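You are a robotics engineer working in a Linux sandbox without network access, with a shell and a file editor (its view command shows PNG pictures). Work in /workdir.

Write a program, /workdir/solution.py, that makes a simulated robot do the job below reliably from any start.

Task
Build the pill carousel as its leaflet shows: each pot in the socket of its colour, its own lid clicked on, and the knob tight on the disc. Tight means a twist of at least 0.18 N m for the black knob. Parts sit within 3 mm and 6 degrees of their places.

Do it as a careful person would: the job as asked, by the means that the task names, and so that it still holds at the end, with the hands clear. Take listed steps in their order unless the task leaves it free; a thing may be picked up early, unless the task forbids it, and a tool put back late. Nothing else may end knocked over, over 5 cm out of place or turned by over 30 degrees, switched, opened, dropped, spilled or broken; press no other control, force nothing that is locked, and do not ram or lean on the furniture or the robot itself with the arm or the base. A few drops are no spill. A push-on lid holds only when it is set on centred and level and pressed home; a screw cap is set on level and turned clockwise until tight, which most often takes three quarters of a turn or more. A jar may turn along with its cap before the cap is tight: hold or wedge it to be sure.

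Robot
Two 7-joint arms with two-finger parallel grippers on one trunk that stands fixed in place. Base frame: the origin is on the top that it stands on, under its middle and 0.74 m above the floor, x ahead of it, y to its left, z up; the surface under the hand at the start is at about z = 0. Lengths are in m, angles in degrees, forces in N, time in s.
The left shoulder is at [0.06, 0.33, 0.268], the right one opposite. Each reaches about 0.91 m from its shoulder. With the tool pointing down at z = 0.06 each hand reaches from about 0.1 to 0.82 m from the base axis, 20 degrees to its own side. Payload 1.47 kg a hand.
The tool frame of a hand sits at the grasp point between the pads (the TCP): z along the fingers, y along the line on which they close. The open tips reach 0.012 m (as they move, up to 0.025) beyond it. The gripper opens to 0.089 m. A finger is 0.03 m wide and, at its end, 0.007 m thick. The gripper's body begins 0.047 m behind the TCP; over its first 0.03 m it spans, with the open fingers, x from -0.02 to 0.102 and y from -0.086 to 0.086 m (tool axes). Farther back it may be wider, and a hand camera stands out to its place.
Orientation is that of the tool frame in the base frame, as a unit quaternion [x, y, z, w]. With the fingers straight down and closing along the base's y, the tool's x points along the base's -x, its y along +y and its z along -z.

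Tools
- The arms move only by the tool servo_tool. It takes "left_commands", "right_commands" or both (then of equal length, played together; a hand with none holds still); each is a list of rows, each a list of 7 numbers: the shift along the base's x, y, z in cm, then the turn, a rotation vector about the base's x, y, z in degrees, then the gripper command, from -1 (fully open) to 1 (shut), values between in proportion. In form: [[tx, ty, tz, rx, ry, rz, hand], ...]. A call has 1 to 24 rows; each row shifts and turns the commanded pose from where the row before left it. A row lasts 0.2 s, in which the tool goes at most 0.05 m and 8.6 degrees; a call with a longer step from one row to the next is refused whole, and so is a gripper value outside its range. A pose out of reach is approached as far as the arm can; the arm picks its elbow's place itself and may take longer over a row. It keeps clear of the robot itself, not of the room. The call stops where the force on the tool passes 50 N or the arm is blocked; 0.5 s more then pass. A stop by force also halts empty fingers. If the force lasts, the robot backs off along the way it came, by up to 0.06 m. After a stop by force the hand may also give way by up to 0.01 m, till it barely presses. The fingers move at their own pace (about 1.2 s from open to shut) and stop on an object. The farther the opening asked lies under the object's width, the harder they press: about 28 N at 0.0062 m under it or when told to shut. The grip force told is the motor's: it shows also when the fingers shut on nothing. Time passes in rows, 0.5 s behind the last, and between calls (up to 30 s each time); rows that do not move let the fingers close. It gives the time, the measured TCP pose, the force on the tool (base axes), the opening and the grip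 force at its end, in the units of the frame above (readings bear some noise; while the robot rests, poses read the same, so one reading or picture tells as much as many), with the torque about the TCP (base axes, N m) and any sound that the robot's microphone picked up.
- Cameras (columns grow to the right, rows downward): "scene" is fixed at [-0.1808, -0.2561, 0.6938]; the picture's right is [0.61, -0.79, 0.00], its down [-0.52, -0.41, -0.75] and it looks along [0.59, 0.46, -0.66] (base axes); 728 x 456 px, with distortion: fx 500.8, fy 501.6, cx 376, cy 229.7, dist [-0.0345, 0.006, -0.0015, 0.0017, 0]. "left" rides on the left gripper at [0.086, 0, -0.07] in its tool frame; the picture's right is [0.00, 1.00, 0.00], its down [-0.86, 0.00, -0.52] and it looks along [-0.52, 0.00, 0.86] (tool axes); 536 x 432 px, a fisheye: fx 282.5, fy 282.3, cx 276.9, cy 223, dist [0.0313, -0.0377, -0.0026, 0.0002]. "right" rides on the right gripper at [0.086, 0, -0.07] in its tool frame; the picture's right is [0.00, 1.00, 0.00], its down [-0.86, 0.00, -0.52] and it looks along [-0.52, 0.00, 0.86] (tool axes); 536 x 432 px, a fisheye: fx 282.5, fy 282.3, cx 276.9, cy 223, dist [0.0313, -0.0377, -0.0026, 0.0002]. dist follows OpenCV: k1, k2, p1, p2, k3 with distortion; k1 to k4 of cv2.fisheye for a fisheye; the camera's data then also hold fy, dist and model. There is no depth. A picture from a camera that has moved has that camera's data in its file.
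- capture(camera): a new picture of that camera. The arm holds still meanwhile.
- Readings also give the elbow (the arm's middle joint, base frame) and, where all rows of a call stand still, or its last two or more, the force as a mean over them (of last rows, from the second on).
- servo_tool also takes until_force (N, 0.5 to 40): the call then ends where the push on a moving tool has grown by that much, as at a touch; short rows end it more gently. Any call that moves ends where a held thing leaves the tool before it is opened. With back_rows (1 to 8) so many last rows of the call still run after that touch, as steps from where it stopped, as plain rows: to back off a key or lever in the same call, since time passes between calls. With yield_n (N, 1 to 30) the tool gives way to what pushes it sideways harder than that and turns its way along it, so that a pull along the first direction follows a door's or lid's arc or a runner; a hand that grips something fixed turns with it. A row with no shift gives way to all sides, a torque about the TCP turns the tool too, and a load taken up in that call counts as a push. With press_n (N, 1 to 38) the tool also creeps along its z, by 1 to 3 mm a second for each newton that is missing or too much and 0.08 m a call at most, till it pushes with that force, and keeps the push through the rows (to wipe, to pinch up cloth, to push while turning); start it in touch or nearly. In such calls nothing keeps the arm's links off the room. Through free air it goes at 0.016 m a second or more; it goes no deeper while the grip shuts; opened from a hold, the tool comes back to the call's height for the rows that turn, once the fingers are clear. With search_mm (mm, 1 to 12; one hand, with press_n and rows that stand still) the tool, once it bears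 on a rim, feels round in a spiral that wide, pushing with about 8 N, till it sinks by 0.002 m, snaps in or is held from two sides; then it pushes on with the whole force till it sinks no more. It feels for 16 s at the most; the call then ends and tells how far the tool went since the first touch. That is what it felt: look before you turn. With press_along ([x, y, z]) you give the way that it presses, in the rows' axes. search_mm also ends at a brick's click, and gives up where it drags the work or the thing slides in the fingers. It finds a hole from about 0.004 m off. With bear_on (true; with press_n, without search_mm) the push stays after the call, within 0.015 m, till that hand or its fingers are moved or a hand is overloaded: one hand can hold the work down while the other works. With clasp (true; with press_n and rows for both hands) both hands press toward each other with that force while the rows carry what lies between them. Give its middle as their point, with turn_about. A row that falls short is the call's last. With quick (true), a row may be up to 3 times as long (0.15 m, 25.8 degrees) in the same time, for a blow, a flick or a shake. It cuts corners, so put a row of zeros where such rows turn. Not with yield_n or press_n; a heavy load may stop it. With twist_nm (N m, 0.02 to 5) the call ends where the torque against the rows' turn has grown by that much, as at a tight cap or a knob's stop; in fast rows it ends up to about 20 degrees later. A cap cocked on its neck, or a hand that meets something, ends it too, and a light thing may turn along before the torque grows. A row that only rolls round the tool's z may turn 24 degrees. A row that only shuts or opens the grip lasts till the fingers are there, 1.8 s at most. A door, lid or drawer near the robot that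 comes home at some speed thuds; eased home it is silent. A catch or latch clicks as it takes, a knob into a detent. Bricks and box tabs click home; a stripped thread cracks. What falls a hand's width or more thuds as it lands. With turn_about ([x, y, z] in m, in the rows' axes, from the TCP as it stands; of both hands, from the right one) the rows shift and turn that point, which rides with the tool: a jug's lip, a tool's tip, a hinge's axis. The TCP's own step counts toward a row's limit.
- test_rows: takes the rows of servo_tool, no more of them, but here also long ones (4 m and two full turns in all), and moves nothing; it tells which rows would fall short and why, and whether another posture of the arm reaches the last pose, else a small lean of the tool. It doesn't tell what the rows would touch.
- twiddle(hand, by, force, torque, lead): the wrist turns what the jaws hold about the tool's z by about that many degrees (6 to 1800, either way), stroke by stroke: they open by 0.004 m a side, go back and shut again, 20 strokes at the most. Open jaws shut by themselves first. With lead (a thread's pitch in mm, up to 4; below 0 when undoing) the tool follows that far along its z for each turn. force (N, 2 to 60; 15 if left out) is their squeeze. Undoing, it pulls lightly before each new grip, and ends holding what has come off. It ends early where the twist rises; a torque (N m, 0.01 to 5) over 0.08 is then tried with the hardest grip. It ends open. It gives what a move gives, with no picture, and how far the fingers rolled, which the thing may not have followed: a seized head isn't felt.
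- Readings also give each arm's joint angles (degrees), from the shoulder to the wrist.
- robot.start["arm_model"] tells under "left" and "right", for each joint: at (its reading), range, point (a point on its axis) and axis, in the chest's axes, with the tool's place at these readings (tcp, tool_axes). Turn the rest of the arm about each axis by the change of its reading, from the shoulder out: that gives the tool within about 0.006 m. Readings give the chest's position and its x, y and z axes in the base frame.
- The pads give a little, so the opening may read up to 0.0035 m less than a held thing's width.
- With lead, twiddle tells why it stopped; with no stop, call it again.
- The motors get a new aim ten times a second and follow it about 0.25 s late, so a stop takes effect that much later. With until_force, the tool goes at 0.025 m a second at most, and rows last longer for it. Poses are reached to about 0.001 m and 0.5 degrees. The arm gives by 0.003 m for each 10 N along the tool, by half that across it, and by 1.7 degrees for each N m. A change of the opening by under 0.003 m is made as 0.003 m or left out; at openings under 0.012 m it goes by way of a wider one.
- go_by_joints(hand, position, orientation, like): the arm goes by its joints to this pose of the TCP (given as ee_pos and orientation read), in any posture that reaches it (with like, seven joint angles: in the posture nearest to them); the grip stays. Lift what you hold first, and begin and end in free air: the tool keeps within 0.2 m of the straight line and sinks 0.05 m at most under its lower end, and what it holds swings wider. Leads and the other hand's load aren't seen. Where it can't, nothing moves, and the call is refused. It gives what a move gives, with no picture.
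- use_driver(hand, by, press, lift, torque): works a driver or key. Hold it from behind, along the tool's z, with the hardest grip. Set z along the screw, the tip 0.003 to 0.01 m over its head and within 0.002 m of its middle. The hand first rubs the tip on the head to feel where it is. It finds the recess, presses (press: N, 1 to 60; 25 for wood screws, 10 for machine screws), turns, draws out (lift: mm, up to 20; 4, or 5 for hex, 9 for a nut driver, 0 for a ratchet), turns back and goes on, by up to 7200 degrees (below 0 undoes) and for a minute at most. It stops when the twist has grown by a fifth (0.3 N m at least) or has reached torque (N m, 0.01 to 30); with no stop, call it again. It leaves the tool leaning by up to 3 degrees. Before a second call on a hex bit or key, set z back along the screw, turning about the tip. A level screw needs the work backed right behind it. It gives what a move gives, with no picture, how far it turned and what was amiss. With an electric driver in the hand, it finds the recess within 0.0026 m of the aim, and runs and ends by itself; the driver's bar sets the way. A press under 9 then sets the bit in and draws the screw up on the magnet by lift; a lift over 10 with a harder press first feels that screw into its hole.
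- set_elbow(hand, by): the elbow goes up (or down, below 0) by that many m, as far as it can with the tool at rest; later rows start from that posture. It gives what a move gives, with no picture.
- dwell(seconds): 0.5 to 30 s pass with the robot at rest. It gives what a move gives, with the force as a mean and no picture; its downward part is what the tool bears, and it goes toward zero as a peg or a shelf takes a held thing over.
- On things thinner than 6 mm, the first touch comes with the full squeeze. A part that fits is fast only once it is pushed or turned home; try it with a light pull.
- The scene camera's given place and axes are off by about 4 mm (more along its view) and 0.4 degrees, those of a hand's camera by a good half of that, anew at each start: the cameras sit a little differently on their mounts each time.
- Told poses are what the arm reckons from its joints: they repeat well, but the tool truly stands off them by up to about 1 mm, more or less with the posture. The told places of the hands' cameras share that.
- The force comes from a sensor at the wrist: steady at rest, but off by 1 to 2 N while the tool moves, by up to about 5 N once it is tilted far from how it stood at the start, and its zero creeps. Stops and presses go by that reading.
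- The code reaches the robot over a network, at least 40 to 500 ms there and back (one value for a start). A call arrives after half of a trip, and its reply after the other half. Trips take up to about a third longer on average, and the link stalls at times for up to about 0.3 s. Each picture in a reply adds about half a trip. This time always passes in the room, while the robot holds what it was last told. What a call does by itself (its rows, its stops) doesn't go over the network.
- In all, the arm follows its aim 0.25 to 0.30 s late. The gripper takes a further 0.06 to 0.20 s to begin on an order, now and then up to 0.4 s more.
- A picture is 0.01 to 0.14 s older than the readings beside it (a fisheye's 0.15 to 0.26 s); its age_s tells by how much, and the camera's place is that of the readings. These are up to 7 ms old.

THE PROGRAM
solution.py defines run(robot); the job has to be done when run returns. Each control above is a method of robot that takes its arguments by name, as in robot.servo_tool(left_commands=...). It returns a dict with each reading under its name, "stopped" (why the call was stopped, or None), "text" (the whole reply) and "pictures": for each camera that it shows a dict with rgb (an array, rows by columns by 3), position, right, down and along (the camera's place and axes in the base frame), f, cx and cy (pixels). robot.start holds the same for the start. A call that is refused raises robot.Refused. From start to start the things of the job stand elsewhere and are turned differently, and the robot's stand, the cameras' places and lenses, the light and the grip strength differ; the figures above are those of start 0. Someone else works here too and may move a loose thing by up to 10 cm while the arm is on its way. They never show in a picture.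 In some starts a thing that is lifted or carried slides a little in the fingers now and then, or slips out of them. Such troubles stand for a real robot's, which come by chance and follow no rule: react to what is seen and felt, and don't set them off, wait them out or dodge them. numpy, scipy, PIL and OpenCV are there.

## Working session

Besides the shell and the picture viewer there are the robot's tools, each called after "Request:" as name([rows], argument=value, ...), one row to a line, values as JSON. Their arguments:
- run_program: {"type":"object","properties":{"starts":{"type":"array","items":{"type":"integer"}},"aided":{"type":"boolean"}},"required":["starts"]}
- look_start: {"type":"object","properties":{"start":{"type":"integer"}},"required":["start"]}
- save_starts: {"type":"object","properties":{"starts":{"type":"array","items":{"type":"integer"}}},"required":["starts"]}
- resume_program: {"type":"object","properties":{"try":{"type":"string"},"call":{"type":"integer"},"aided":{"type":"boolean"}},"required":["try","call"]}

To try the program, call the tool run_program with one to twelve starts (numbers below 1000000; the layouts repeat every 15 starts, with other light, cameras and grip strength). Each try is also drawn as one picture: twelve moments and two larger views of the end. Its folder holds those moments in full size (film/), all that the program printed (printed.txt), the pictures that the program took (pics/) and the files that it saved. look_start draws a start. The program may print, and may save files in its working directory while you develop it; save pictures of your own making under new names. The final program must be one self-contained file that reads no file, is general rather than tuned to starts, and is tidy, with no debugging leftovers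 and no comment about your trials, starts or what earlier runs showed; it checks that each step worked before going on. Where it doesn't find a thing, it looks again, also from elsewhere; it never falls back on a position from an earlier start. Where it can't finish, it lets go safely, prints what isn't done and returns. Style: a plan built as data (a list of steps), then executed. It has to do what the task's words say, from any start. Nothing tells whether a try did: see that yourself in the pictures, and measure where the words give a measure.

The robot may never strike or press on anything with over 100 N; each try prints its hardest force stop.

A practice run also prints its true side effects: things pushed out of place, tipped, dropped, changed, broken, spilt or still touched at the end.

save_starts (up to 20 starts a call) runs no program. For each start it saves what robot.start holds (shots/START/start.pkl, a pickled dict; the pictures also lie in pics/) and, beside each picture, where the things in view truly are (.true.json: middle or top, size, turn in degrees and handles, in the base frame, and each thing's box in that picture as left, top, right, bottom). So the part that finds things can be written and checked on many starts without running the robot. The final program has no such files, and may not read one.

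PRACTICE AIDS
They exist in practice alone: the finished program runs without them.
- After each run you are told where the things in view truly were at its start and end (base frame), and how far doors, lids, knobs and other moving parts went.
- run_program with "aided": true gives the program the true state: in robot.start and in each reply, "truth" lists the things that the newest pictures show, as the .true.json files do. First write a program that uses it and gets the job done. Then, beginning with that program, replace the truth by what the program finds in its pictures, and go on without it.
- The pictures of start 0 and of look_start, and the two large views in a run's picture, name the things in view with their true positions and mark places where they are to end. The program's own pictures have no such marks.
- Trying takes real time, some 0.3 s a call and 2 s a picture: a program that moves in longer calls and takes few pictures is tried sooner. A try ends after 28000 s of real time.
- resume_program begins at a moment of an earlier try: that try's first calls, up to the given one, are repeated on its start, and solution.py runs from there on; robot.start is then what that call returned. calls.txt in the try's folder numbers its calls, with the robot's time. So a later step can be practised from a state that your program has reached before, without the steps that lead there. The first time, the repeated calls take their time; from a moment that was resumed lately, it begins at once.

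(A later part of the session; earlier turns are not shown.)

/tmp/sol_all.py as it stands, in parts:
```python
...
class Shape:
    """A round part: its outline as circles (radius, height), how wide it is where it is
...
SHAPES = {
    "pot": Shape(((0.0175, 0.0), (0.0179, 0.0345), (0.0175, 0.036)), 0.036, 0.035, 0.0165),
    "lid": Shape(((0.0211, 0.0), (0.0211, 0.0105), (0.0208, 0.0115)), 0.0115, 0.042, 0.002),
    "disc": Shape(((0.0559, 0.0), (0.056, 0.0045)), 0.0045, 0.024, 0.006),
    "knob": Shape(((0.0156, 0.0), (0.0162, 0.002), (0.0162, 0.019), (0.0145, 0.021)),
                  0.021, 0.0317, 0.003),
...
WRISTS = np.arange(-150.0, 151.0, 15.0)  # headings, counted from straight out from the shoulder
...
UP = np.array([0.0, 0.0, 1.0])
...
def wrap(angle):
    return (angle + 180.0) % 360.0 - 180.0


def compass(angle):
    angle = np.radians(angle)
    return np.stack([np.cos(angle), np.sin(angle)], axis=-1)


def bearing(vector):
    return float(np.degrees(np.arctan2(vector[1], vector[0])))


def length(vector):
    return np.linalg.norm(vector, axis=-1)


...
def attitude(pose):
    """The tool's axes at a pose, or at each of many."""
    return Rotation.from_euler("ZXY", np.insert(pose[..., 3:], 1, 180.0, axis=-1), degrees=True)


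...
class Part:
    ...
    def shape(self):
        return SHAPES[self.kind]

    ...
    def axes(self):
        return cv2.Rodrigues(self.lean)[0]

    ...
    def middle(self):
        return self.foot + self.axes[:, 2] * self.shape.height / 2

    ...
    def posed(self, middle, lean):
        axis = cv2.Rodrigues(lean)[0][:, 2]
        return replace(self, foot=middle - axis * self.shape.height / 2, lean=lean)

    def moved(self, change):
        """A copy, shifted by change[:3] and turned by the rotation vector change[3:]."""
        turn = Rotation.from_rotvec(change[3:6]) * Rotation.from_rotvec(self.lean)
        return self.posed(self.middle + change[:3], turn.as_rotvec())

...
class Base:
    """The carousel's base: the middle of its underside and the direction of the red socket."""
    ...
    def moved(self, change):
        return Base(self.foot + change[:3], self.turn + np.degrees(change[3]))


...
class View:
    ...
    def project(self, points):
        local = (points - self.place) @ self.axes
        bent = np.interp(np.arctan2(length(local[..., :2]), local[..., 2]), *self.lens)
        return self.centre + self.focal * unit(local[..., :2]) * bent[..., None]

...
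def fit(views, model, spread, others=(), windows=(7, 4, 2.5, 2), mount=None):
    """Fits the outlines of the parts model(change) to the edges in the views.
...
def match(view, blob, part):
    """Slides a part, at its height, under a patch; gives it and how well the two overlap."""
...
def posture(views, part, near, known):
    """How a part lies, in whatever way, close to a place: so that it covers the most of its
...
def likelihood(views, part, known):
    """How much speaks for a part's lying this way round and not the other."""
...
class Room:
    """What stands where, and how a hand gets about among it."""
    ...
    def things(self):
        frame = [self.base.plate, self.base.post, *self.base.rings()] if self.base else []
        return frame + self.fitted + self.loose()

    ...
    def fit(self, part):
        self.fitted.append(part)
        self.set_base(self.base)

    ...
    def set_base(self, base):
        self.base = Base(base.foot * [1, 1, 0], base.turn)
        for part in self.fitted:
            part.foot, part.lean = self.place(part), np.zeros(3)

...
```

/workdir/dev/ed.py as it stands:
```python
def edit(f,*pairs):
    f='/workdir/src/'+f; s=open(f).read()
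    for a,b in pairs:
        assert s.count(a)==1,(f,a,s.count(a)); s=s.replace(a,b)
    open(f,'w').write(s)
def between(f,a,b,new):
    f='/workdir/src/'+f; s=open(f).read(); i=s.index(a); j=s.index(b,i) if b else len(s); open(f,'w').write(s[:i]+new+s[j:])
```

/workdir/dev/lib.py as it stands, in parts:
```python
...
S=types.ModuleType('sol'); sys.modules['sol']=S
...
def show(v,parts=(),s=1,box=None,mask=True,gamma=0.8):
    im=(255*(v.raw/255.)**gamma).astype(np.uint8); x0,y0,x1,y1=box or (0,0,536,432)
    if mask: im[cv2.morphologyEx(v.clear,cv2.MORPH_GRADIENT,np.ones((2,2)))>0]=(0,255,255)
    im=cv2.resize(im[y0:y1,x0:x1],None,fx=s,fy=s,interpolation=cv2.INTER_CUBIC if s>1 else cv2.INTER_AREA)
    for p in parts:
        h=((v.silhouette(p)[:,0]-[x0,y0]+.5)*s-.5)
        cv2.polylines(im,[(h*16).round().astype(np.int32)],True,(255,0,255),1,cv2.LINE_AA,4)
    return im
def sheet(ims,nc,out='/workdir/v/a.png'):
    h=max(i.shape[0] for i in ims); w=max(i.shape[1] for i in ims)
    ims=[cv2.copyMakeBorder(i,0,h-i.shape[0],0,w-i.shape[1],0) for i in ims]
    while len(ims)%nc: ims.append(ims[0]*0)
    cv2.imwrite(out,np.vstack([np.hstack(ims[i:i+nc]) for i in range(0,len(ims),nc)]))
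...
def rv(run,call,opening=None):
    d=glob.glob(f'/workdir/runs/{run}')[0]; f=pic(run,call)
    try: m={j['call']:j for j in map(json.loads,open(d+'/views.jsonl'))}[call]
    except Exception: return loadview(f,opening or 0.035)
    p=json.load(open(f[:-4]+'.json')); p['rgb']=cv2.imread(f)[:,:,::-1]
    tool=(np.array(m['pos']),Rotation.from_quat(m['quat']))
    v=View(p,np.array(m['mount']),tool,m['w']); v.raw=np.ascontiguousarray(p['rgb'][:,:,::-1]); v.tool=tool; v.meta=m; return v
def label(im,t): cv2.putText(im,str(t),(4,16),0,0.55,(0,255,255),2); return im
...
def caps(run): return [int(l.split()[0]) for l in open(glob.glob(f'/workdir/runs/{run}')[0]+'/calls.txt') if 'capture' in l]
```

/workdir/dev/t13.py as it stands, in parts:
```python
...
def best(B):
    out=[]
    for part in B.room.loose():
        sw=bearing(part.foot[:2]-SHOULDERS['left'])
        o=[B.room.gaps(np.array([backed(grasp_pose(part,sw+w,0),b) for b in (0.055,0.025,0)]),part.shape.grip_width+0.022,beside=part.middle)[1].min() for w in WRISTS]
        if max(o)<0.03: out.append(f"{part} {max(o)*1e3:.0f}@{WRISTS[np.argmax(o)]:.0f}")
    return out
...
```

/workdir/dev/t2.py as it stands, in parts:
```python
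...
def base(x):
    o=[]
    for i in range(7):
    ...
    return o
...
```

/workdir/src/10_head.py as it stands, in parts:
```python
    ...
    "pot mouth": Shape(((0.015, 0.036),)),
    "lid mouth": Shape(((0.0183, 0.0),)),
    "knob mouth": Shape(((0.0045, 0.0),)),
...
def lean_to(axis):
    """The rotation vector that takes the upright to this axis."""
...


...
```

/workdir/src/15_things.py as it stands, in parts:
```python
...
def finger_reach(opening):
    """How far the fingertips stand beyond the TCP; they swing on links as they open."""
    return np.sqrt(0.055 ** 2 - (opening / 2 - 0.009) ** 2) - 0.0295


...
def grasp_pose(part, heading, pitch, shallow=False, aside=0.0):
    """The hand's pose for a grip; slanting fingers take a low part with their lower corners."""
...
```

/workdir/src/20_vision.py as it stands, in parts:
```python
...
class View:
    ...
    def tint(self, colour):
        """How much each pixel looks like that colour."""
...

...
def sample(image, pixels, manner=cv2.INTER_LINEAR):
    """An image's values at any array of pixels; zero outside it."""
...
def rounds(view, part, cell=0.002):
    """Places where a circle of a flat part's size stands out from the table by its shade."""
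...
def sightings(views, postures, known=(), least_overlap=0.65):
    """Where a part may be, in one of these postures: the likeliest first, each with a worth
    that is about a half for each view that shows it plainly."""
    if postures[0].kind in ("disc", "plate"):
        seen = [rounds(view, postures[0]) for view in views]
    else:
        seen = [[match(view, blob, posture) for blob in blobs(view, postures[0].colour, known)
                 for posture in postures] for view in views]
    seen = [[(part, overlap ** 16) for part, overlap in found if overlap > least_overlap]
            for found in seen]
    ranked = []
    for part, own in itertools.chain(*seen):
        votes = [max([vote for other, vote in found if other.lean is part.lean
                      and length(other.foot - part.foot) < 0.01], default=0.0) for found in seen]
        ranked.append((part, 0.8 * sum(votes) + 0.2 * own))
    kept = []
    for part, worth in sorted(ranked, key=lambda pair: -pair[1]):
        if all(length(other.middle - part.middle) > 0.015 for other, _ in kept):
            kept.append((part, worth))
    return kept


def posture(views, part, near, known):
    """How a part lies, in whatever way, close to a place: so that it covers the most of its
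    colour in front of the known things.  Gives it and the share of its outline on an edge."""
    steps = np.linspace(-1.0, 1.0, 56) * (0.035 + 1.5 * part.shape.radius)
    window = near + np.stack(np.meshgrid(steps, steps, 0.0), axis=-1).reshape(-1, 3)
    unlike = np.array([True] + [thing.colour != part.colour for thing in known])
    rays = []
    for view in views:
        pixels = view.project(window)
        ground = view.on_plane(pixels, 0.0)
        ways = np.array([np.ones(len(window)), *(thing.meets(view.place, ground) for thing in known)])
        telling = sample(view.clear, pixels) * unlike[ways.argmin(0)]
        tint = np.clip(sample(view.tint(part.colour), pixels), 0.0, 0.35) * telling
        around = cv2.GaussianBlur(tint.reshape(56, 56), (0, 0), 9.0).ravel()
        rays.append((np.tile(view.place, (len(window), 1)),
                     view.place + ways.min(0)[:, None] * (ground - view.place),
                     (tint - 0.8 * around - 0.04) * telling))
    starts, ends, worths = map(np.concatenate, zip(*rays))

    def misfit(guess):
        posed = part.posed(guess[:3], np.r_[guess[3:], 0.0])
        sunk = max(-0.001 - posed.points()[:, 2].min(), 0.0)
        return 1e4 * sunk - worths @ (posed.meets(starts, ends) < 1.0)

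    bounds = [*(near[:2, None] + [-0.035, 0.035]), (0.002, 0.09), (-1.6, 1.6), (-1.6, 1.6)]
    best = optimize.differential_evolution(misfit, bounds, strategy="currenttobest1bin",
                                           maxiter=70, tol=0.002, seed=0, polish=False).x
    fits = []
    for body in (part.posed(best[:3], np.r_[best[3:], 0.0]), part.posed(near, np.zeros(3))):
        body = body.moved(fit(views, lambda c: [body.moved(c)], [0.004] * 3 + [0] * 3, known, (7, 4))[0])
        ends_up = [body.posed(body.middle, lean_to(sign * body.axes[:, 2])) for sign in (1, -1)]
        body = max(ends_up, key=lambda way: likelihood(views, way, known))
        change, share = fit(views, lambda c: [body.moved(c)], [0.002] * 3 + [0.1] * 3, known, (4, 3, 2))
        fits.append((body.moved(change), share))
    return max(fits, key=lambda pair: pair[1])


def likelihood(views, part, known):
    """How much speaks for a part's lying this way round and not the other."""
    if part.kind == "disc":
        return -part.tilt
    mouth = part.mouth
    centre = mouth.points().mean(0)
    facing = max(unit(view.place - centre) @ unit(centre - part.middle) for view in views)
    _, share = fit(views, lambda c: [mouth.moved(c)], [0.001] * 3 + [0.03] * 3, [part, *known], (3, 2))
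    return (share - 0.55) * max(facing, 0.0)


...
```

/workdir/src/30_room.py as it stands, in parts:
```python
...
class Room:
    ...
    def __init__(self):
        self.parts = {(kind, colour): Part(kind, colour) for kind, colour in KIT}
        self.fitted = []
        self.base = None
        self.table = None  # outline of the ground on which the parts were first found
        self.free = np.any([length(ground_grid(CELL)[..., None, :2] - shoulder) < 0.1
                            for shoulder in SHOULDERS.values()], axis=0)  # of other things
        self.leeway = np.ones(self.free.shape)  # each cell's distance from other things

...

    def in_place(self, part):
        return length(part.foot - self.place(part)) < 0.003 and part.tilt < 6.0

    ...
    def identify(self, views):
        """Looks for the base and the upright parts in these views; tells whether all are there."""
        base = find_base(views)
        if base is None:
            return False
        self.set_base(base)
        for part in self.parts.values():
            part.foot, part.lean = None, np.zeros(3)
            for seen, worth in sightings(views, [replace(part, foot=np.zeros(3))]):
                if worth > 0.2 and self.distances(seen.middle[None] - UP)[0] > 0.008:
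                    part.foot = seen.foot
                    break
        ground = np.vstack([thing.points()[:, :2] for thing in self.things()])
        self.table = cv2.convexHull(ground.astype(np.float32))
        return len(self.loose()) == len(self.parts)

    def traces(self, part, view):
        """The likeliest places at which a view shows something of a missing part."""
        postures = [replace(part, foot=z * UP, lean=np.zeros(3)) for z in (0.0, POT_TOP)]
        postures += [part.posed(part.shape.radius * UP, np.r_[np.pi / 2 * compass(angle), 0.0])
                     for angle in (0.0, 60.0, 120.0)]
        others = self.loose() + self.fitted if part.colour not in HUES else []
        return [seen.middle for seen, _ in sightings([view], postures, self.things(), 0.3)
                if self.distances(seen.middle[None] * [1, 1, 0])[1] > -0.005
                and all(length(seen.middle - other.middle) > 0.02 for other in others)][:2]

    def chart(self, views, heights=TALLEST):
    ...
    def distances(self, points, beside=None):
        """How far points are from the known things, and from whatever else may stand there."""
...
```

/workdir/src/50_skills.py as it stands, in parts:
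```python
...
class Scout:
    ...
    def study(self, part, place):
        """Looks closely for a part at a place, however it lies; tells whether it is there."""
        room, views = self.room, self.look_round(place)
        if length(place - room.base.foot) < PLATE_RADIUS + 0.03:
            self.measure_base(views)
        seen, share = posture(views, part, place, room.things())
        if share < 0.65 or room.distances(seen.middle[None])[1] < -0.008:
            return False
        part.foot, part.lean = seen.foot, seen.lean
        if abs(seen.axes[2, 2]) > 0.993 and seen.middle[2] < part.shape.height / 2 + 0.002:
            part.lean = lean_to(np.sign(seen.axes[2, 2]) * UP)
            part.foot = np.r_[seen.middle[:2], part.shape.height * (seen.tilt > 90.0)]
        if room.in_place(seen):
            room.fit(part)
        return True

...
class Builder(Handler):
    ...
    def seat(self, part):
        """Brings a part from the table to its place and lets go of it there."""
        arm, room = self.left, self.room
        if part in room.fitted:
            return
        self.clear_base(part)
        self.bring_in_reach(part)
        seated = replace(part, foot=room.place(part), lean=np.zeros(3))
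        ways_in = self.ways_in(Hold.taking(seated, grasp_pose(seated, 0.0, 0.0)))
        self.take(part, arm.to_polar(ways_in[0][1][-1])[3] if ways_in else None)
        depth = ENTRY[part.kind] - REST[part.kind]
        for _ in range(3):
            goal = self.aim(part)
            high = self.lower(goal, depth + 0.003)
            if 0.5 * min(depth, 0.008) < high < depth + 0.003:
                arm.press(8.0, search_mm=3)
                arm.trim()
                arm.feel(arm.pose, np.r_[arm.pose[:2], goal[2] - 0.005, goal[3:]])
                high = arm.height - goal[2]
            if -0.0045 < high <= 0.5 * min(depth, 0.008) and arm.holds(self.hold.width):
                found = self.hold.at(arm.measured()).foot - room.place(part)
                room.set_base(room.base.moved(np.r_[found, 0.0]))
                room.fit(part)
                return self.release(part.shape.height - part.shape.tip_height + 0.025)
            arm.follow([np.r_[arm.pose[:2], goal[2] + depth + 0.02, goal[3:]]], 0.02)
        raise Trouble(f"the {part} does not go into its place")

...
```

View /workdir/v/a.png

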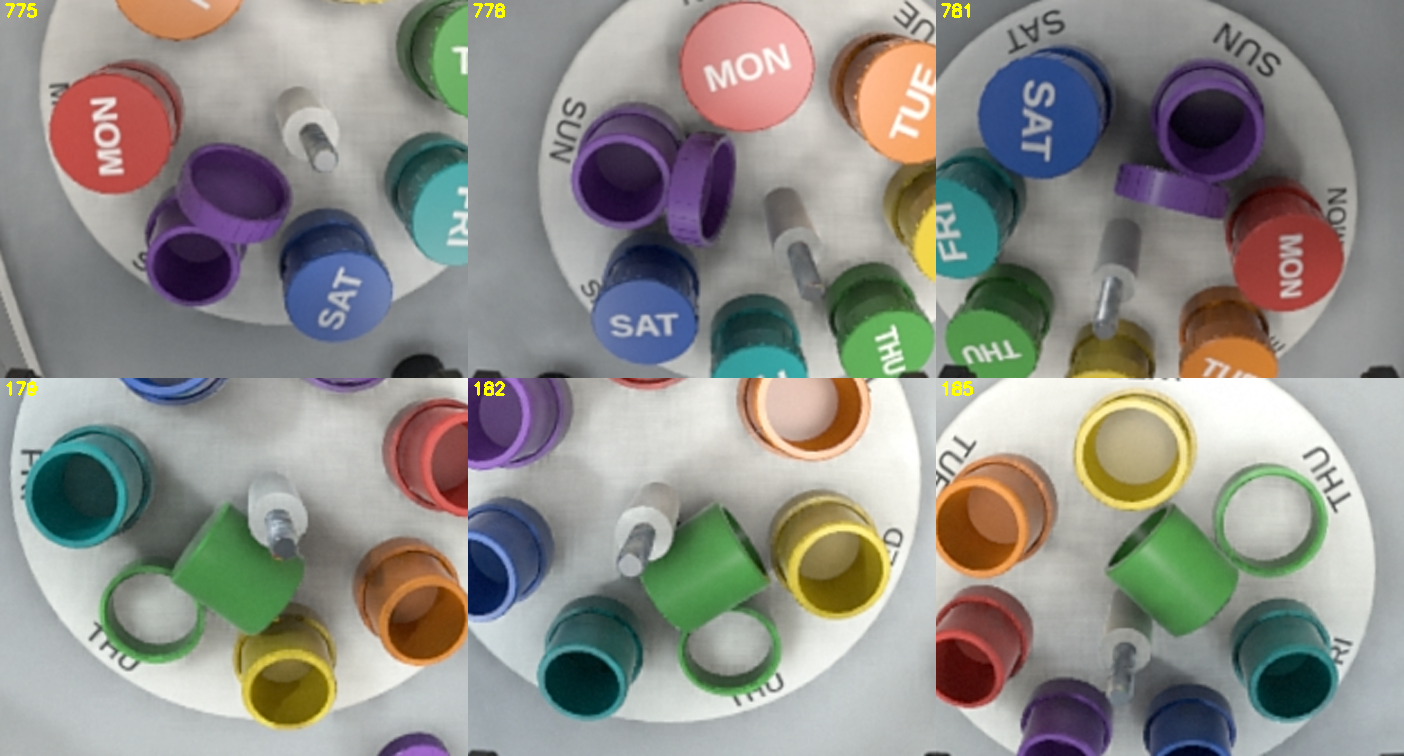

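```bash
cd /workdir/dev && nproc && cat > cases.py <<'E'
from lib import *
import re
NAME=lambda p:{"pot": f"{p.colour} pill pot", "lid": f"{p.colour} pot lid", "disc": "grey locking disc"}.get(p.kind)
def loglines(run): return [l for l in open(f'/workdir/runs/{run}/log.txt') if re.match(r' *[\d.]+ #\d+',l)]
def room_at(run,call,without,room=None):
    log=[l for l in loglines(run) if int(l.split()[1][1:])<=call]
    b=[re.findall(r'-?[\d.]+',l.split('True')[1]) for l in log if '< measure_base' in l and 'True' in l][-1]
    m=[j for j in map(json.loads,open(f'/workdir/runs/{run}/views.jsonl')) if j['call']<=call][-1]
    room=room or Room(); room.set_base(Base(np.array([float(b[0]),float(b[1]),0]),float(b[2])))
    for p in room.parts.values():
        t=m['truth'].get(NAME(p))
        if str(p)==without: p.foot=None; target=p
        elif t and t[0][2]>0.025 and length(np.array(t[0][:2])-room.place(p)[:2])<0.005: room.fit(p)
        elif t: p.foot=np.array([*t[0][:2],0.])
    return room,target,m['truth'].get(NAME(target))
def studies(pat):
    for d in sorted(glob.glob(f'/workdir/runs/{pat}')):
        run=d.split('/')[-1]; n=0
        try: L=loglines(run); cs=caps(run); json.loads(open(d+'/views.jsonl').readline())['truth']
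        except Exception: continue
        if not any('> survey' in l for l in L[:3]): continue
        for l in L:
            if '< study' in l:
                call=int(l.split()[1][1:]); name=l.split('< study ')[1].split('@')[0]
                place=np.array([float(x) for x in l.split(',[')[1].split(']')[0].split()])
                ok='= True' in l; n+=not ok
                if ok or n<=4: yield run,call,name,place,ok,[c for c in cs if c<=call][-3:]
E
cat > a_tmp.py <<'E'
from cases import *
for run,call,name,place,ok,cs in studies('022_start33'):
    if 'lid' not in name: continue
    room,part,t=room_at(run,call,name); V=[rv(run,c) for c in cs]
    if t[1] not in (0,180): continue
    p=part.posed(np.r_[t[0][:2],0.00575],np.array([np.pi,0,0])); ch,sh=fit(V,lambda c:[p.moved(c)],[.002,.002,0,0,0,0],room.things()); p=p.moved(ch)
    out=[]
    for r in (0.0175,0.018,0.0185,0.019,0.0195):
        S.SHAPES['lid mouth']=Shape(((r,0.),)); out.append(round(likelihood(V,p,room.things())+.55,2))
    print(call,name,t[1],round(sh,2),out)
run='022_start33'
ims=[]
for c in [585,588,591,748,751,754]:
    v=rv(run,c); x,y=v.project(np.array(v.meta['truth']['purple pot lid'][0])).astype(int)
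    ims.append(label(show(v,mask=False,s=3,box=(x-40,y-40,x+40,y+40),gamma=.6),c))
sheet(ims,6)
E
python3 a_tmp.py
```

```text
2
472 yellow lid 0 0.89 [np.float64(0.03), np.float64(0.03), np.float64(0.03), np.float64(0.03), np.float64(0.03)]
591 purple lid 180 0.89 [np.float64(0.48), np.float64(0.58), np.float64(0.74), np.float64(0.88), np.float64(0.74)]
631 blue lid 0 0.95 [np.float64(0.03), np.float64(0.14), np.float64(0.25), np.float64(0.3), np.float64(0.35)]
690 purple lid 180 0.84 [np.float64(0.48), np.float64(0.56), np.float64(0.85), np.float64(0.9), np.float64(0.78)]
727 purple lid 180 0.94 [np.float64(0.49), np.float64(0.6), np.float64(0.76), np.float64(0.84), np.float64(0.85)]
754 purple lid 180 0.65 [np.float64(0.35), np.float64(0.45), np.float64(0.59), np.float64(0.75), np.float64(0.7)]
```

View /workdir/v/a.png

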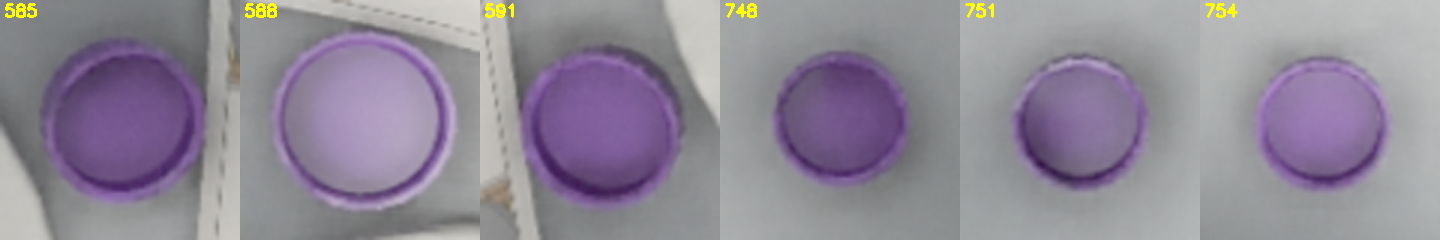

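```bash
cd /workdir && cp -r src src_v2 && cd dev && cat > reg.py <<'E'
from cases import *
pat=sys.argv[1]; only=sys.argv[2] if len(sys.argv)>2 else ''
for run,call,name,place,ok,cs in studies(pat):
    if only not in name: continue
    room,part,t=room_at(run,call,name); V=[rv(run,c) for c in cs]; t0=time.time()
    seen,share=room.examine(part,V,place) if hasattr(room,'examine') else posture(V,part,place,room.things())
    err=(seen.middle-t[0]+[0,0,.0065*(part.kind=='disc')])*1e3 if t else seen.middle
    print(run[:3]+run[9:],call,name,int(ok),'off %.0f'%(1e3*length(place[:2]-t[0][:2])) if t else '','share %.2f'%share,err.round(0 if t else 3),'tilt %.0f'%seen.tilt,t and t[1],flush=True)
E
python3 reg.py '0[12][0-9]_start*' disc; python3 reg.py '0[12][0-9]_start*' knob; grep -l "left the tool" ../runs/0{16,17,20}*/log.txt | while read f; do echo $f; grep -B4 -m3 "\. servo.*left the tool" $f | cut -c1-150 | sed -E 's/ +/ /g; s/ F \[.*stopped in/ /; s/ F \[.*//' | paste -sd'|' | cut -c1-600; done
```

```text
01712 610 grey disc 1 off 1 share 0.99 [0. 0. 1.] tilt 0 0
0173 384 grey disc 1 off 1 share 0.88 [ 0. -0.  0.] tilt 1 0
02024 403 grey disc 0 off 1 share 0.79 [-0.  1. -0.] tilt 0 0
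02024 415 grey disc 0 off 386 share 0.27 [ -91. -377.    1.] tilt 6 0
02024 424 grey disc 0 off 347 share 0.20 [-151. -302.    5.] tilt 1 0
02024 441 grey disc 0 off 296 share 0.19 [-147. -258.   -2.] tilt 2 0
02024 506 grey disc 1 off 2 share 0.92 [-0.  1.  0.] tilt 0 0
02238 617 grey disc 0 off 16 share 0.23 [-17.  20.  -4.] tilt 42 0
02238 629 grey disc 0 off 250 share 0.12 [-275.  -51.    2.] tilt 85 0
02238 638 grey disc 0 off 64 share 0.33 [-43. -43. -51.] tilt 2 0
02238 650 grey disc 0 off 42 share 0.19 [-4. 22. -7.] tilt 49 0
0176 594 black knob 1  share 1.00 [0.214 0.532 0.011] tilt 0 None
../runs/016_start0/log.txt
 526.1 #255 . servo 10 {'until_force': 4.0} [0.4296, 0.3169, 0.0778]  row 6 (left hand| 526.1 #255 < touch_top yellow lid@[0.429 0.3171 0.0403] = 0.0523 | 527.8 #256 . servo 3 {'press_n': 22.0} [0.4312, 0.3168, 0.0764]| 530.0 #257 . servo 3 {'press_n': 30.0} [0.4318, 0.3171, 0.0754]| 531.1 #258 . servo 4 [0.4291, 0.3169, 0.0817]  row 2 (left hand): the held thing left 
../runs/016_start7/log.txt
 654.4 #329 . servo 1 [0.3273, 0.2286, 0.0894]| 656.7 #330 . servo 10 {'until_force': 4.0} [0.328, 0.2281, 0.077]  row 6 (left hand): | 656.7 #330 < touch_top green lid@[0.3274 0.2285 0.0403] = 0.0515 | 658.8 #331 . servo 3 {'press_n': 22.0} [0.3295, 0.2279, 0.0742]| 660.1 #332 . servo 4 [0.3274, 0.2283, 0.0868]  row 2 (left hand): the held thing left
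../runs/017_start12/log.txt
 110.0 #80 . servo 1 [0.3756, 0.4628, 0.0423]| 110.0 #80 < grasp = True | 111.6 #81 . servo 5 [0.3759, 0.4629, 0.0843]| 111.6 #81 > aim blue pot@None| 113.6 #83 . servo 7 [0.2767, 0.3317, 0.0869]  row 6 (left hand): the held thing le|--| 447.6 #296 . servo 1 [0.3919, 0.2461, 0.0898]| 449.4 #297 . servo 10 {'until_force': 4.0} [0.3927, 0.2469, 0.0774]  row 6 (left han| 449.4 #297 < touch_top red lid@[0.392 0.2466 0.0403] = 0.0519 | 451.2 #298 . servo 3 {'press_n': 22.0} [0.3951, 0.2467, 0.0752]| 452.0 #299 . servo 4 [0.3926, 0.2466, 0.089]  row 3 (left hand): the held thing left|--| 476.9 #317 
../runs/017_start3/log.txt
 316.4 #196 . servo 1 [0.4696, 0.1697, 0.0901]| 318.3 #197 . servo 10 {'until_force': 4.0} [0.4704, 0.1705, 0.0772]  row 7 (left hand| 318.3 #197 < touch_top red lid@[0.4697 0.1701 0.0403] = 0.0517 | 321.4 #198 . servo 3 {'press_n': 22.0} [0.4726, 0.1698, 0.0751]| 322.4 #199 . servo 4 [0.4699, 0.1702, 0.088]  row 3 (left hand): the held thing left |--| 362.6 #227 . servo 10 {'until_force': 4.0} [0.4349, 0.1269, 0.0773]  row 6 (left hand):| 362.6 #227 < touch_top orange lid@[0.4339 0.127 0.0403] = 0.0518 | 364.4 #228 . servo 3 {'press_n': 22.0} [0.4373, 0.1259, 0.0755]| 366.2 #229 . servo 3 {'p
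../runs/017_start5/log.txt
 186.9 #111 . servo 1 [0.5316, 0.5898, 0.0429]| 186.9 #111 < grasp = True | 188.6 #112 . servo 5 [0.5311, 0.5898, 0.0842]| 188.6 #112 > aim green pot@None| 190.7 #114 . servo 17 [0.4414, 0.477, 0.0839]  row 4 (left hand): the held thing
../runs/017_start6/log.txt
 798.9 #439 . servo 1 [0.3426, 0.3632, 0.0895]| 800.9 #440 . servo 10 {'until_force': 4.0} [0.3417, 0.3641, 0.0775]| 800.9 #440 < touch_top green lid@[0.342 0.3638 0.0403] = 0.0520 | 802.7 #441 . servo 3 {'press_n': 22.0} [0.3441, 0.364, 0.0753]| 803.6 #442 . servo 4 [0.3413, 0.3643, 0.0784]  row 1 |--|1018.4 #573 > grasp black knob@[0.2143 0.5499 0. ],[ 0.2143 0.5499 0.0281 -34.6019 0. ]|1022.3 #574 . servo 15 {'until_force': 6.0} [0.2145, 0.5496, 0.0285]|1024.3 #575 . servo 1 [0.2145, 0.5496, 0.0285]|1024.3 #575 < grasp = True |1025.8 #576 . servo 5 [0.2142, 0.5499, 0.0708]  row 
../runs/020_start16/log.txt
 365.5 #218 . servo 10 {'until_force': 4.0} [0.4161, 0.1878, 0.0776]  row 7 (left ha| 365.5 #218 < touch_top orange lid@[0.4157 0.188 0.0403] = 0.0521 | 366.8 #219 . servo 3 {'press_n': 22.0} [0.4168, 0.1871, 0.0767]| 368.7 #220 . servo 3 {'press_n': 30.0} [0.4172, 0.1871, 0.0753]| 369.7 #221 . servo 4 [0.4149, 0.1882, 0.0845]  row 3 (left hand): the held thing l|--| 443.9 #269 . servo 1 [0.3691, -0.0588, 0.0263]| 443.9 #269 < grasp = True | 445.6 #270 . servo 5 [0.3688, -0.0586, 0.0687]| 445.6 #270 > aim green lid@None| 447.8 #272 . servo 9 [0.3618, 0.0893, 0.0712]  row 5 (left hand): the hel
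../runs/020_start17/log.txt
 479.6 #294 . servo 10 {'until_force': 4.0} [0.3168, 0.3797, 0.0775]  row 6 (left han| 479.6 #294 < touch_top teal lid@[0.3166 0.3795 0.0403] = 0.0520 | 480.9 #295 . servo 3 {'press_n': 22.0} [0.3187, 0.3801, 0.0765]| 482.8 #296 . servo 3 {'press_n': 30.0} [0.3185, 0.3804, 0.0753]| 483.9 #297 . servo 4 [0.3162, 0.3798, 0.0887]  row 4 (left hand): the held thing lef
../runs/020_start23/log.txt
 494.2 #324 . servo 1 [0.3294, 0.2212, 0.0901]| 496.1 #325 . servo 10 {'until_force': 4.0} [0.3305, 0.2216, 0.0774]  row 6 (left hand| 496.1 #325 < touch_top teal lid@[0.3299 0.2216 0.0403] = 0.0519 | 498.0 #326 . servo 3 {'press_n': 22.0} [0.3321, 0.221, 0.0755]| 499.0 #327 . servo 4 [0.3301, 0.2217, 0.0883]  row 3 (left hand): the held thing left |--| 574.3 #376 . servo 10 {'until_force': 4.0} [0.4335, 0.2285, 0.0775]  row 6 (left han| 574.3 #376 < touch_top purple lid@[0.4333 0.2286 0.0403] = 0.0520 | 575.6 #377 . servo 3 {'press_n': 22.0} [0.4343, 0.2281, 0.0762]| 577.6 #378 . servo 3 {'pr
../runs/020_start24/log.txt
 530.1 #331 . servo 1 [0.3856, 0.3409, 0.0899]| 532.0 #332 . servo 10 {'until_force': 4.0} [0.3872, 0.3408, 0.0782]  row 6 (left ha| 532.0 #332 < touch_top purple lid@[0.3863 0.3408 0.0403] = 0.0527 | 534.1 #333 . servo 3 {'press_n': 22.0} [0.3886, 0.3409, 0.0757]| 534.7 #334 . servo 4 [0.3876, 0.3404, 0.0776]  row 1 (left hand): the held thing lef
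../runs/020_start25/log.txt
 346.9 #233 . servo 1 [0.3842, 0.1796, 0.0894]| 348.8 #234 . servo 10 {'until_force': 4.0} [0.3841, 0.1799, 0.0776]  row 6 (left h| 348.8 #234 < touch_top orange lid@[0.3839 0.18 0.0403] = 0.0521 | 350.7 #235 . servo 3 {'press_n': 22.0} [0.3851, 0.1792, 0.0752]| 351.7 #236 . servo 4 [0.3839, 0.1799, 0.0895]  row 3 (left hand): the held thing l
../runs/020_start26/log.txt
 302.6 #190 . servo 1 [0.4286, 0.1859, 0.0897]| 304.6 #191 . servo 10 {'until_force': 4.0} [0.4282, 0.1853, 0.0778]  r| 304.6 #191 < touch_top red lid@[0.4281 0.186 0.0403] = 0.0523 | 306.4 #192 . servo 3 {'press_n': 22.0} [0.4302, 0.185, 0.0767]| 307.4 #193 . servo 4 [0.4285, 0.1854, 0.0899]  row 3 (left hand): the held thing lef|--| 463.9 #300 . servo 10 {'until_force': 4.0} [0.3605, 0.2657, 0.078]  row 6 (left hand| 463.9 #300 < touch_top blue lid@[0.36 0.2658 0.0403] = 0.0525 | 465.3 #301 . servo 3 {'press_n': 22.0} [0.3622, 0.2648, 0.0767]| 467.2 #302 . servo 3 {'press_n': 30.0} [0.3622, 
../runs/020_start28/log.txt
 521.1 #352 . servo 1 [0.3751, 0.3049, 0.0898]| 523.1 #353 . servo 10 {'until_force': 4.0} [0.3748, 0.3051, 0.0772]  row 7 (left hand| 523.1 #353 < touch_top purple lid@[0.3745 0.3051 0.0403] = 0.0517 | 524.9 #354 . servo 3 {'press_n': 22.0} [0.3763, 0.3054, 0.0752]| 525.9 #355 . servo 4 [0.3742, 0.3056, 0.0904]  row 3 (left hand): the held thing lef
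../runs/020_start29/log.txt
 421.8 #210 . servo 1 [0.4512, 0.234, 0.0895]| 423.9 #211 . servo 10 {'until_force': 4.0} [0.4518, 0.233, 0.0784]  row 6 (left hand):| 423.9 #211 < touch_top red lid@[0.4513 0.2336 0.0403] = 0.0529 | 426.1 #212 . servo 3 {'press_n': 22.0} [0.4538, 0.2325, 0.0758]| 427.5 #213 . servo 4 [0.452, 0.2338, 0.0908]  row 3 (left hand): the held thing left |--| 543.0 #280 . servo 1 [0.3271, 0.2651, 0.0905]| 545.3 #281 . servo 11 {'until_force': 4.0} [0.3286, 0.2656, 0.078]  row 7 (left hand| 545.3 #281 < touch_top teal lid@[0.3273 0.2657 0.0403] = 0.0525 | 547.6 #282 . servo 3 {'press_n': 22.0} [0.3298
```

```bash
cd /workdir/dev && cat > a_tmp.py <<'E'
from ed import *
edit('10_head.py',('"lid mouth": Shape(((0.0183, 0.0),)),','"lid mouth": Shape(((0.019, 0.0),)),'))
edit('20_vision.py',
('''        seen = [rounds(view, postures[0]) for view in views]''',
 '''        seen = [[found for posture in postures if posture.tilt == 0.0
                 for found in rounds(view, posture)] for view in views]'''),
('''def posture(views, part, near, known):
    """How a part lies, in whatever way, close to a place: so that it covers the most of its
    colour in front of the known things.  Gives it and the share of its outline on an edge."""
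    steps''','''def rough_posture(views, part, near, known):
    """How a part, close to a place, covers the most of its colour in front of known things."""
    steps'''),
('''        around = cv2.GaussianBlur(tint.reshape(56, 56), (0, 0), 9.0).ravel()''',
 '''        around = cv2.GaussianBlur(tint.reshape(56, 56), (0, 0),
                                  30.0 * part.shape.radius / steps[-1]).ravel()'''))
between('20_vision.py','    fits = []\n    for body in','def likelihood','''    return part.posed(best[:3], np.r_[best[3:], 0.0])


def exact_posture(views, part, known):
    """Improves a guess at how a part lies; gives it and the share of its outline on an edge."""
    change, _ = fit(views, lambda c: [part.moved(c)], [0.004] * 3 + [0] * 3, known, (7, 4))
    ends_up = [part.posed(part.middle + change[:3], lean_to(sign * part.axes[:, 2]))
               for sign in (1, -1)]
    part = max(ends_up, key=lambda way: likelihood(views, way, known))
    change, share = fit(views, lambda c: [part.moved(c)], [0.002] * 3 + [0.1] * 3, known, (4, 3, 2))
    return part.moved(change), share


''')
edit('30_room.py',
('''        self.table = None  # outline''','''        self.first_views = []
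        self.table = None  # outline'''),
('''    def in_place(self, part):''','''    def seated(self, part):
        return replace(part, foot=self.place(part), lean=np.zeros(3))

    def in_place(self, part):'''),
('''        self.set_base(base)
        for part in self.parts.values():''','''        self.set_base(base)
        self.first_views = views
        for part in self.parts.values():'''),
('''[1] > -0.005
                and all(length(seen.middle - other.middle) > 0.02 for other in others)][:2]
''','''[1] > -0.02
                and all(length(seen.middle - other.middle) > 0.02 for other in others)][:2]

    def examine(self, part, views, near):
        """How a part lies close to a place, and what share of its outline shows."""
        known = self.things()
        guesses = [rough_posture(views, part, near, known), part.posed(near, np.zeros(3))]
        if length((near - self.place(part))[:2]) < 0.05:
            guesses.append(self.seated(part))
        return max((exact_posture(views, guess, known) for guess in guesses),
                   key=lambda pair: pair[1])

    def foreign(self, seen):
        """Whether what looks like a part lies among other things and was there from the first."""
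        spots = [(view, view.project(seen.middle[None])) for view in self.first_views]
        return self.distances(seen.middle[None])[1] < -0.008 and all(
            sample(view.tint(seen.colour), spot) > 0.1 for view, spot in spots
            if sample(view.clear, spot))
'''))
edit('50_skills.py',
('''        seen, share = posture(views, part, place, room.things())
        if share < 0.65 or room.distances(seen.middle[None])[1] < -0.008:''',
'''        seen, share = room.examine(part, views, place)
        if share < 0.6 or room.foreign(seen):'''),
('abs(seen.axes[2, 2]) > 0.993','abs(seen.axes[2, 2]) > 0.97'),
('''        seated = replace(part, foot=room.place(part), lean=np.zeros(3))
''','''        seated = room.seated(part)
'''))
E
python3 a_tmp.py && (python3 reg.py '022_start3[18]' > /tmp/r1.txt & python3 reg.py '022_start[34]3' > /tmp/r2.txt; wait; cat /tmp/r1.txt /tmp/r2.txt | sed -E 's/ +/ /g; s/\. / /g; s/\.\]/]/; s/share //; s/tilt //' | paste -sd'|')
```

```text
02231 165 yellow pot 1 off 1 0.92 [0 1 1] 1 0|02231 192 yellow pot 1 off 2 0.88 [-0 -1 1] 25 21|02231 232 red pot 1 off 3 0.81 [0 1 2] 87 90|02231 265 red pot 1 off 0 0.97 [-0 0 1] 180 180|02231 296 red pot 0 off 39 0.71 [-0 -0 2] 89 90|02231 305 red pot 0 off 207 0.00 [ 110 -173 1] 92 90|02231 323 red pot 0 off 74 0.16 [ 16 -24 35] 107 90|02231 341 red pot 0 off 11 0.80 [ 0 -1 1] 90 90|02238 69 orange pot 1 off 10 0.93 [-0 0 1] 25 25|02238 222 blue pot 1 off 1 0.95 [-1 -0 1] 90 90|02238 249 blue pot 1 off 1 0.96 [-0 0 0] 1 0|02238 290 red pot 1 off 1 0.98 [-0 -0 1] 1 0|02238 317 red pot 1 off 2 1.00 [-0 -0 1] 2 0|02238 360 red lid 1 off 7 0.89 [-0 0 1] 109 110|02238 386 red lid 1 off 1 1.00 [-0 -0 0] 90 90|02238 412 red lid 1 off 0 0.99 [-0 0 1] 3 0|02238 617 grey disc 0 off 16 0.89 [ 0 -0 0] 0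 0|02238 629 grey disc 0 off 250 0.10 [-274 -52 -30] 26 0|02238 638 grey disc 0 off 64 0.33 [-43 -43 -51] 2 0|02238 650 grey disc 0 off 42 0.92 [ 0 -0 0] 0 0|02233 126 yellow pot 1 off 3 0.98 [-0 1 0] 22 21|02233 175 green pot 1 off 1 0.91 [-0 1 0] 90 90|02233 204 green pot 1 off 1 0.96 [-0 1 0] 90 90|02233 230 green pot 1 off 1 0.97 [-0 -0 1] 0 0|02233 273 blue pot 1 off 1 0.91 [-0 -0 0] 90 90|02233 302 blue pot 1 off 1 0.97 [-1 0 0] 0 0|02233 344 teal pot 1 off 1 0.96 [-0 0 0] 0 0|02233 472 yellow lid 1 off 1 0.91 [ 0 -0 0] 2 0|02233 561 purple lid 1 off 2 0.91 [-0 0 1] 4 5|02233 591 purple lid 1 off 1 0.95 [0 0 1] 178 180|02233 631 blue lid 1 off 1 0.98 [0 0 1] 3 0|02233 690 purple lid 1 off 2 0.86 [ 1 0 -1] 178 180|02233 727 purple lid 1 off 1 0.94 [-0 1 0] 177 180|02233 754 purple lid 1 off 1 0.82 [ 0 0 -4] 176 180|02233 781 purple lid 1 off 1 0.92 [ 0 -0 0] 110 110|02243 185 green pot 1 off 3 0.84 [ 0 -0 1] 90 90
```

```bash
cd /workdir/dev && cat > a_tmp.py <<'E'
from ed import *
between('15_things.py','def grasp_pose(part','def backed','''def grasp_pose(part, heading, pitch, shallow=0, aside=0.0):
    """The hand's pose for a grip; slanting fingers take a low part with their lower corners.

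    For want of room the grip may be shallow (by 1 or 2 grades) and aside of the middle."""
    shape, axis, middle = part.shape, part.axes[:, 2], part.middle
    turn = attitude(np.r_[part.foot, heading, pitch])
    up = UP if part.lying else axis * np.sign(axis[2])
    slant = turn.apply([1.0, 0.0, 0.0]) @ up
    if not part.lying:
        tips = shape.tip_height if abs(slant) < 0.1 else min(shape.tip_height, 0.006)
        tips += shallow * 0.2 * shape.height
        lowest, spare = tips - shape.height / 2, 0.25 * max(shape.height - tips, 0.01)
    elif abs(turn.apply([0.0, 1.0, 0.0]) @ axis) > 0.7:  # by its faces
        lowest, spare = (-0.006, 0.004, shape.radius - 0.006)[shallow], 0.008
        middle = middle - axis * axis[2] * (lowest + shape.radius) / 2
    else:
        lowest, spare = ((-0.012, 0.008), (-0.006, 0.002), (-0.003, 0.001))[shallow]
    corner = min(0.015, spare / max(abs(slant), 1e-6))
    across = aside if abs(slant) < 0.1 else np.sign(slant) * (corner - 0.015)
    tip = turn.apply([across, 0.0, finger_reach(shape.grip_width)])
    return np.r_[middle + (lowest + corner * abs(slant)) * up - tip, heading, pitch]


def grasp_poses(part, swing, grade):
    """The poses in which to grip a part, with the fingers closing level across or along it;
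    the higher the grade, the more makeshift ones are among them."""
    axis, wrists = part.axes[:, 2], WRISTS
    if length(axis[:2]) > 0.15:
        turns = np.arange(0.0, 360.0, 90.0 if part.lying else 180.0)[:, None]
        skews = 7.0 * np.arange(-max(grade, 1), max(grade, 1) + 1) / length(axis[:2])
        wrists = wrap(bearing(axis) - swing + turns + skews)
    manners = list(itertools.product(range(grade + 1), 0.006 * np.arange(-grade, grade + 1)))
    poses = []
    for heading in swing + wrists[abs(wrists) < 155.0]:
        own = np.clip(bearing([axis[2], -axis[:2] @ compass(heading)]), -30.0, 60.0).round()
        poses += [grasp_pose(part, heading, pitch, *manner) for manner in manners
                  for pitch in {own, 0, -15, -23, -30, 15, 30, 45, 60}]
    return np.unique(poses, axis=0)


''')
E
python3 a_tmp.py; cat > nasty.py <<'E'
from lib import *
rng=np.random.default_rng(1); out=[]
def solid(p):
    r,h=p.shape.radius,p.shape.height; c=compass(np.arange(0,360,15.))
    return np.vstack([np.c_[r*c,np.full(len(c),z)] for z in np.linspace(0,h,2+int(h/.005))])-[0,0,h/2]
for i in range(60):
    room=Room(); room.set_base(Base(np.array([.39,.25,0]),rng.uniform(0,360))); kind=('pot','lid')[i%2]
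    for p in room.parts.values():
        if (p.kind=='pot' and kind=='lid') or (p.kind==kind and p.colour!='red' and rng.random()<.75): room.fit(p)
    part=room.parts[kind,'red']; P=solid(part); r,h=part.shape.radius,part.shape.height
    C=np.array([[*t.foot[:2],t.shape.radius,t.foot[2]+t.shape.height] for t in room.things() if t.kind!='post']+[[.39,.25,.009,.052],[.39,.25,.004,.082]])
    Q=np.vstack([np.c_[c[:2]+c[2]*compass(np.arange(0,360,20.)),np.full(18,c[3])] for c in C[1:]])
    def energy(m,R):
        X=m+R.apply(P); d=np.maximum(length(X[:,None,:2]-C[:,:2])-C[:,2],X[:,None,2]-C[:,3]).min(0)
        Y=R.inv().apply(Q-m); e=np.maximum(length(Y[:,:2])-r,abs(Y[:,2])-h/2).min()
        return m[2]-6*(np.minimum(d,0).sum()+min(e,0))
    m=np.r_[[.39,.25]+rng.uniform(.024,.036)*compass(room.base.turn+rng.normal()*50),.07]; R=Rotation.from_rotvec(rng.normal(size=3)*.7); E=energy(m,R)
    for k in range(rng.choice([300,1200])):
        s=10**rng.uniform(-3.7,-2.5); m2=m+s*(rng.normal(size=3)-[0,0,.5]); R2=Rotation.from_rotvec(rng.normal(size=3)*s/.02)*R; E2=energy(m2,R2)
        if E2<E: m,R,E=m2,R2,E2
    q=part.posed(m,lean_to(R.apply(UP)))
    out.append((room.base.turn,[(p.kind,p.colour) for p in room.fitted],kind,q.foot,q.lean))
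pickle.dump(out,open('nasty.pkl','wb'))
E
time python3 nasty.py
```

```text
real	0m3.530s
user	0m3.694s
sys	0m0.040s
```

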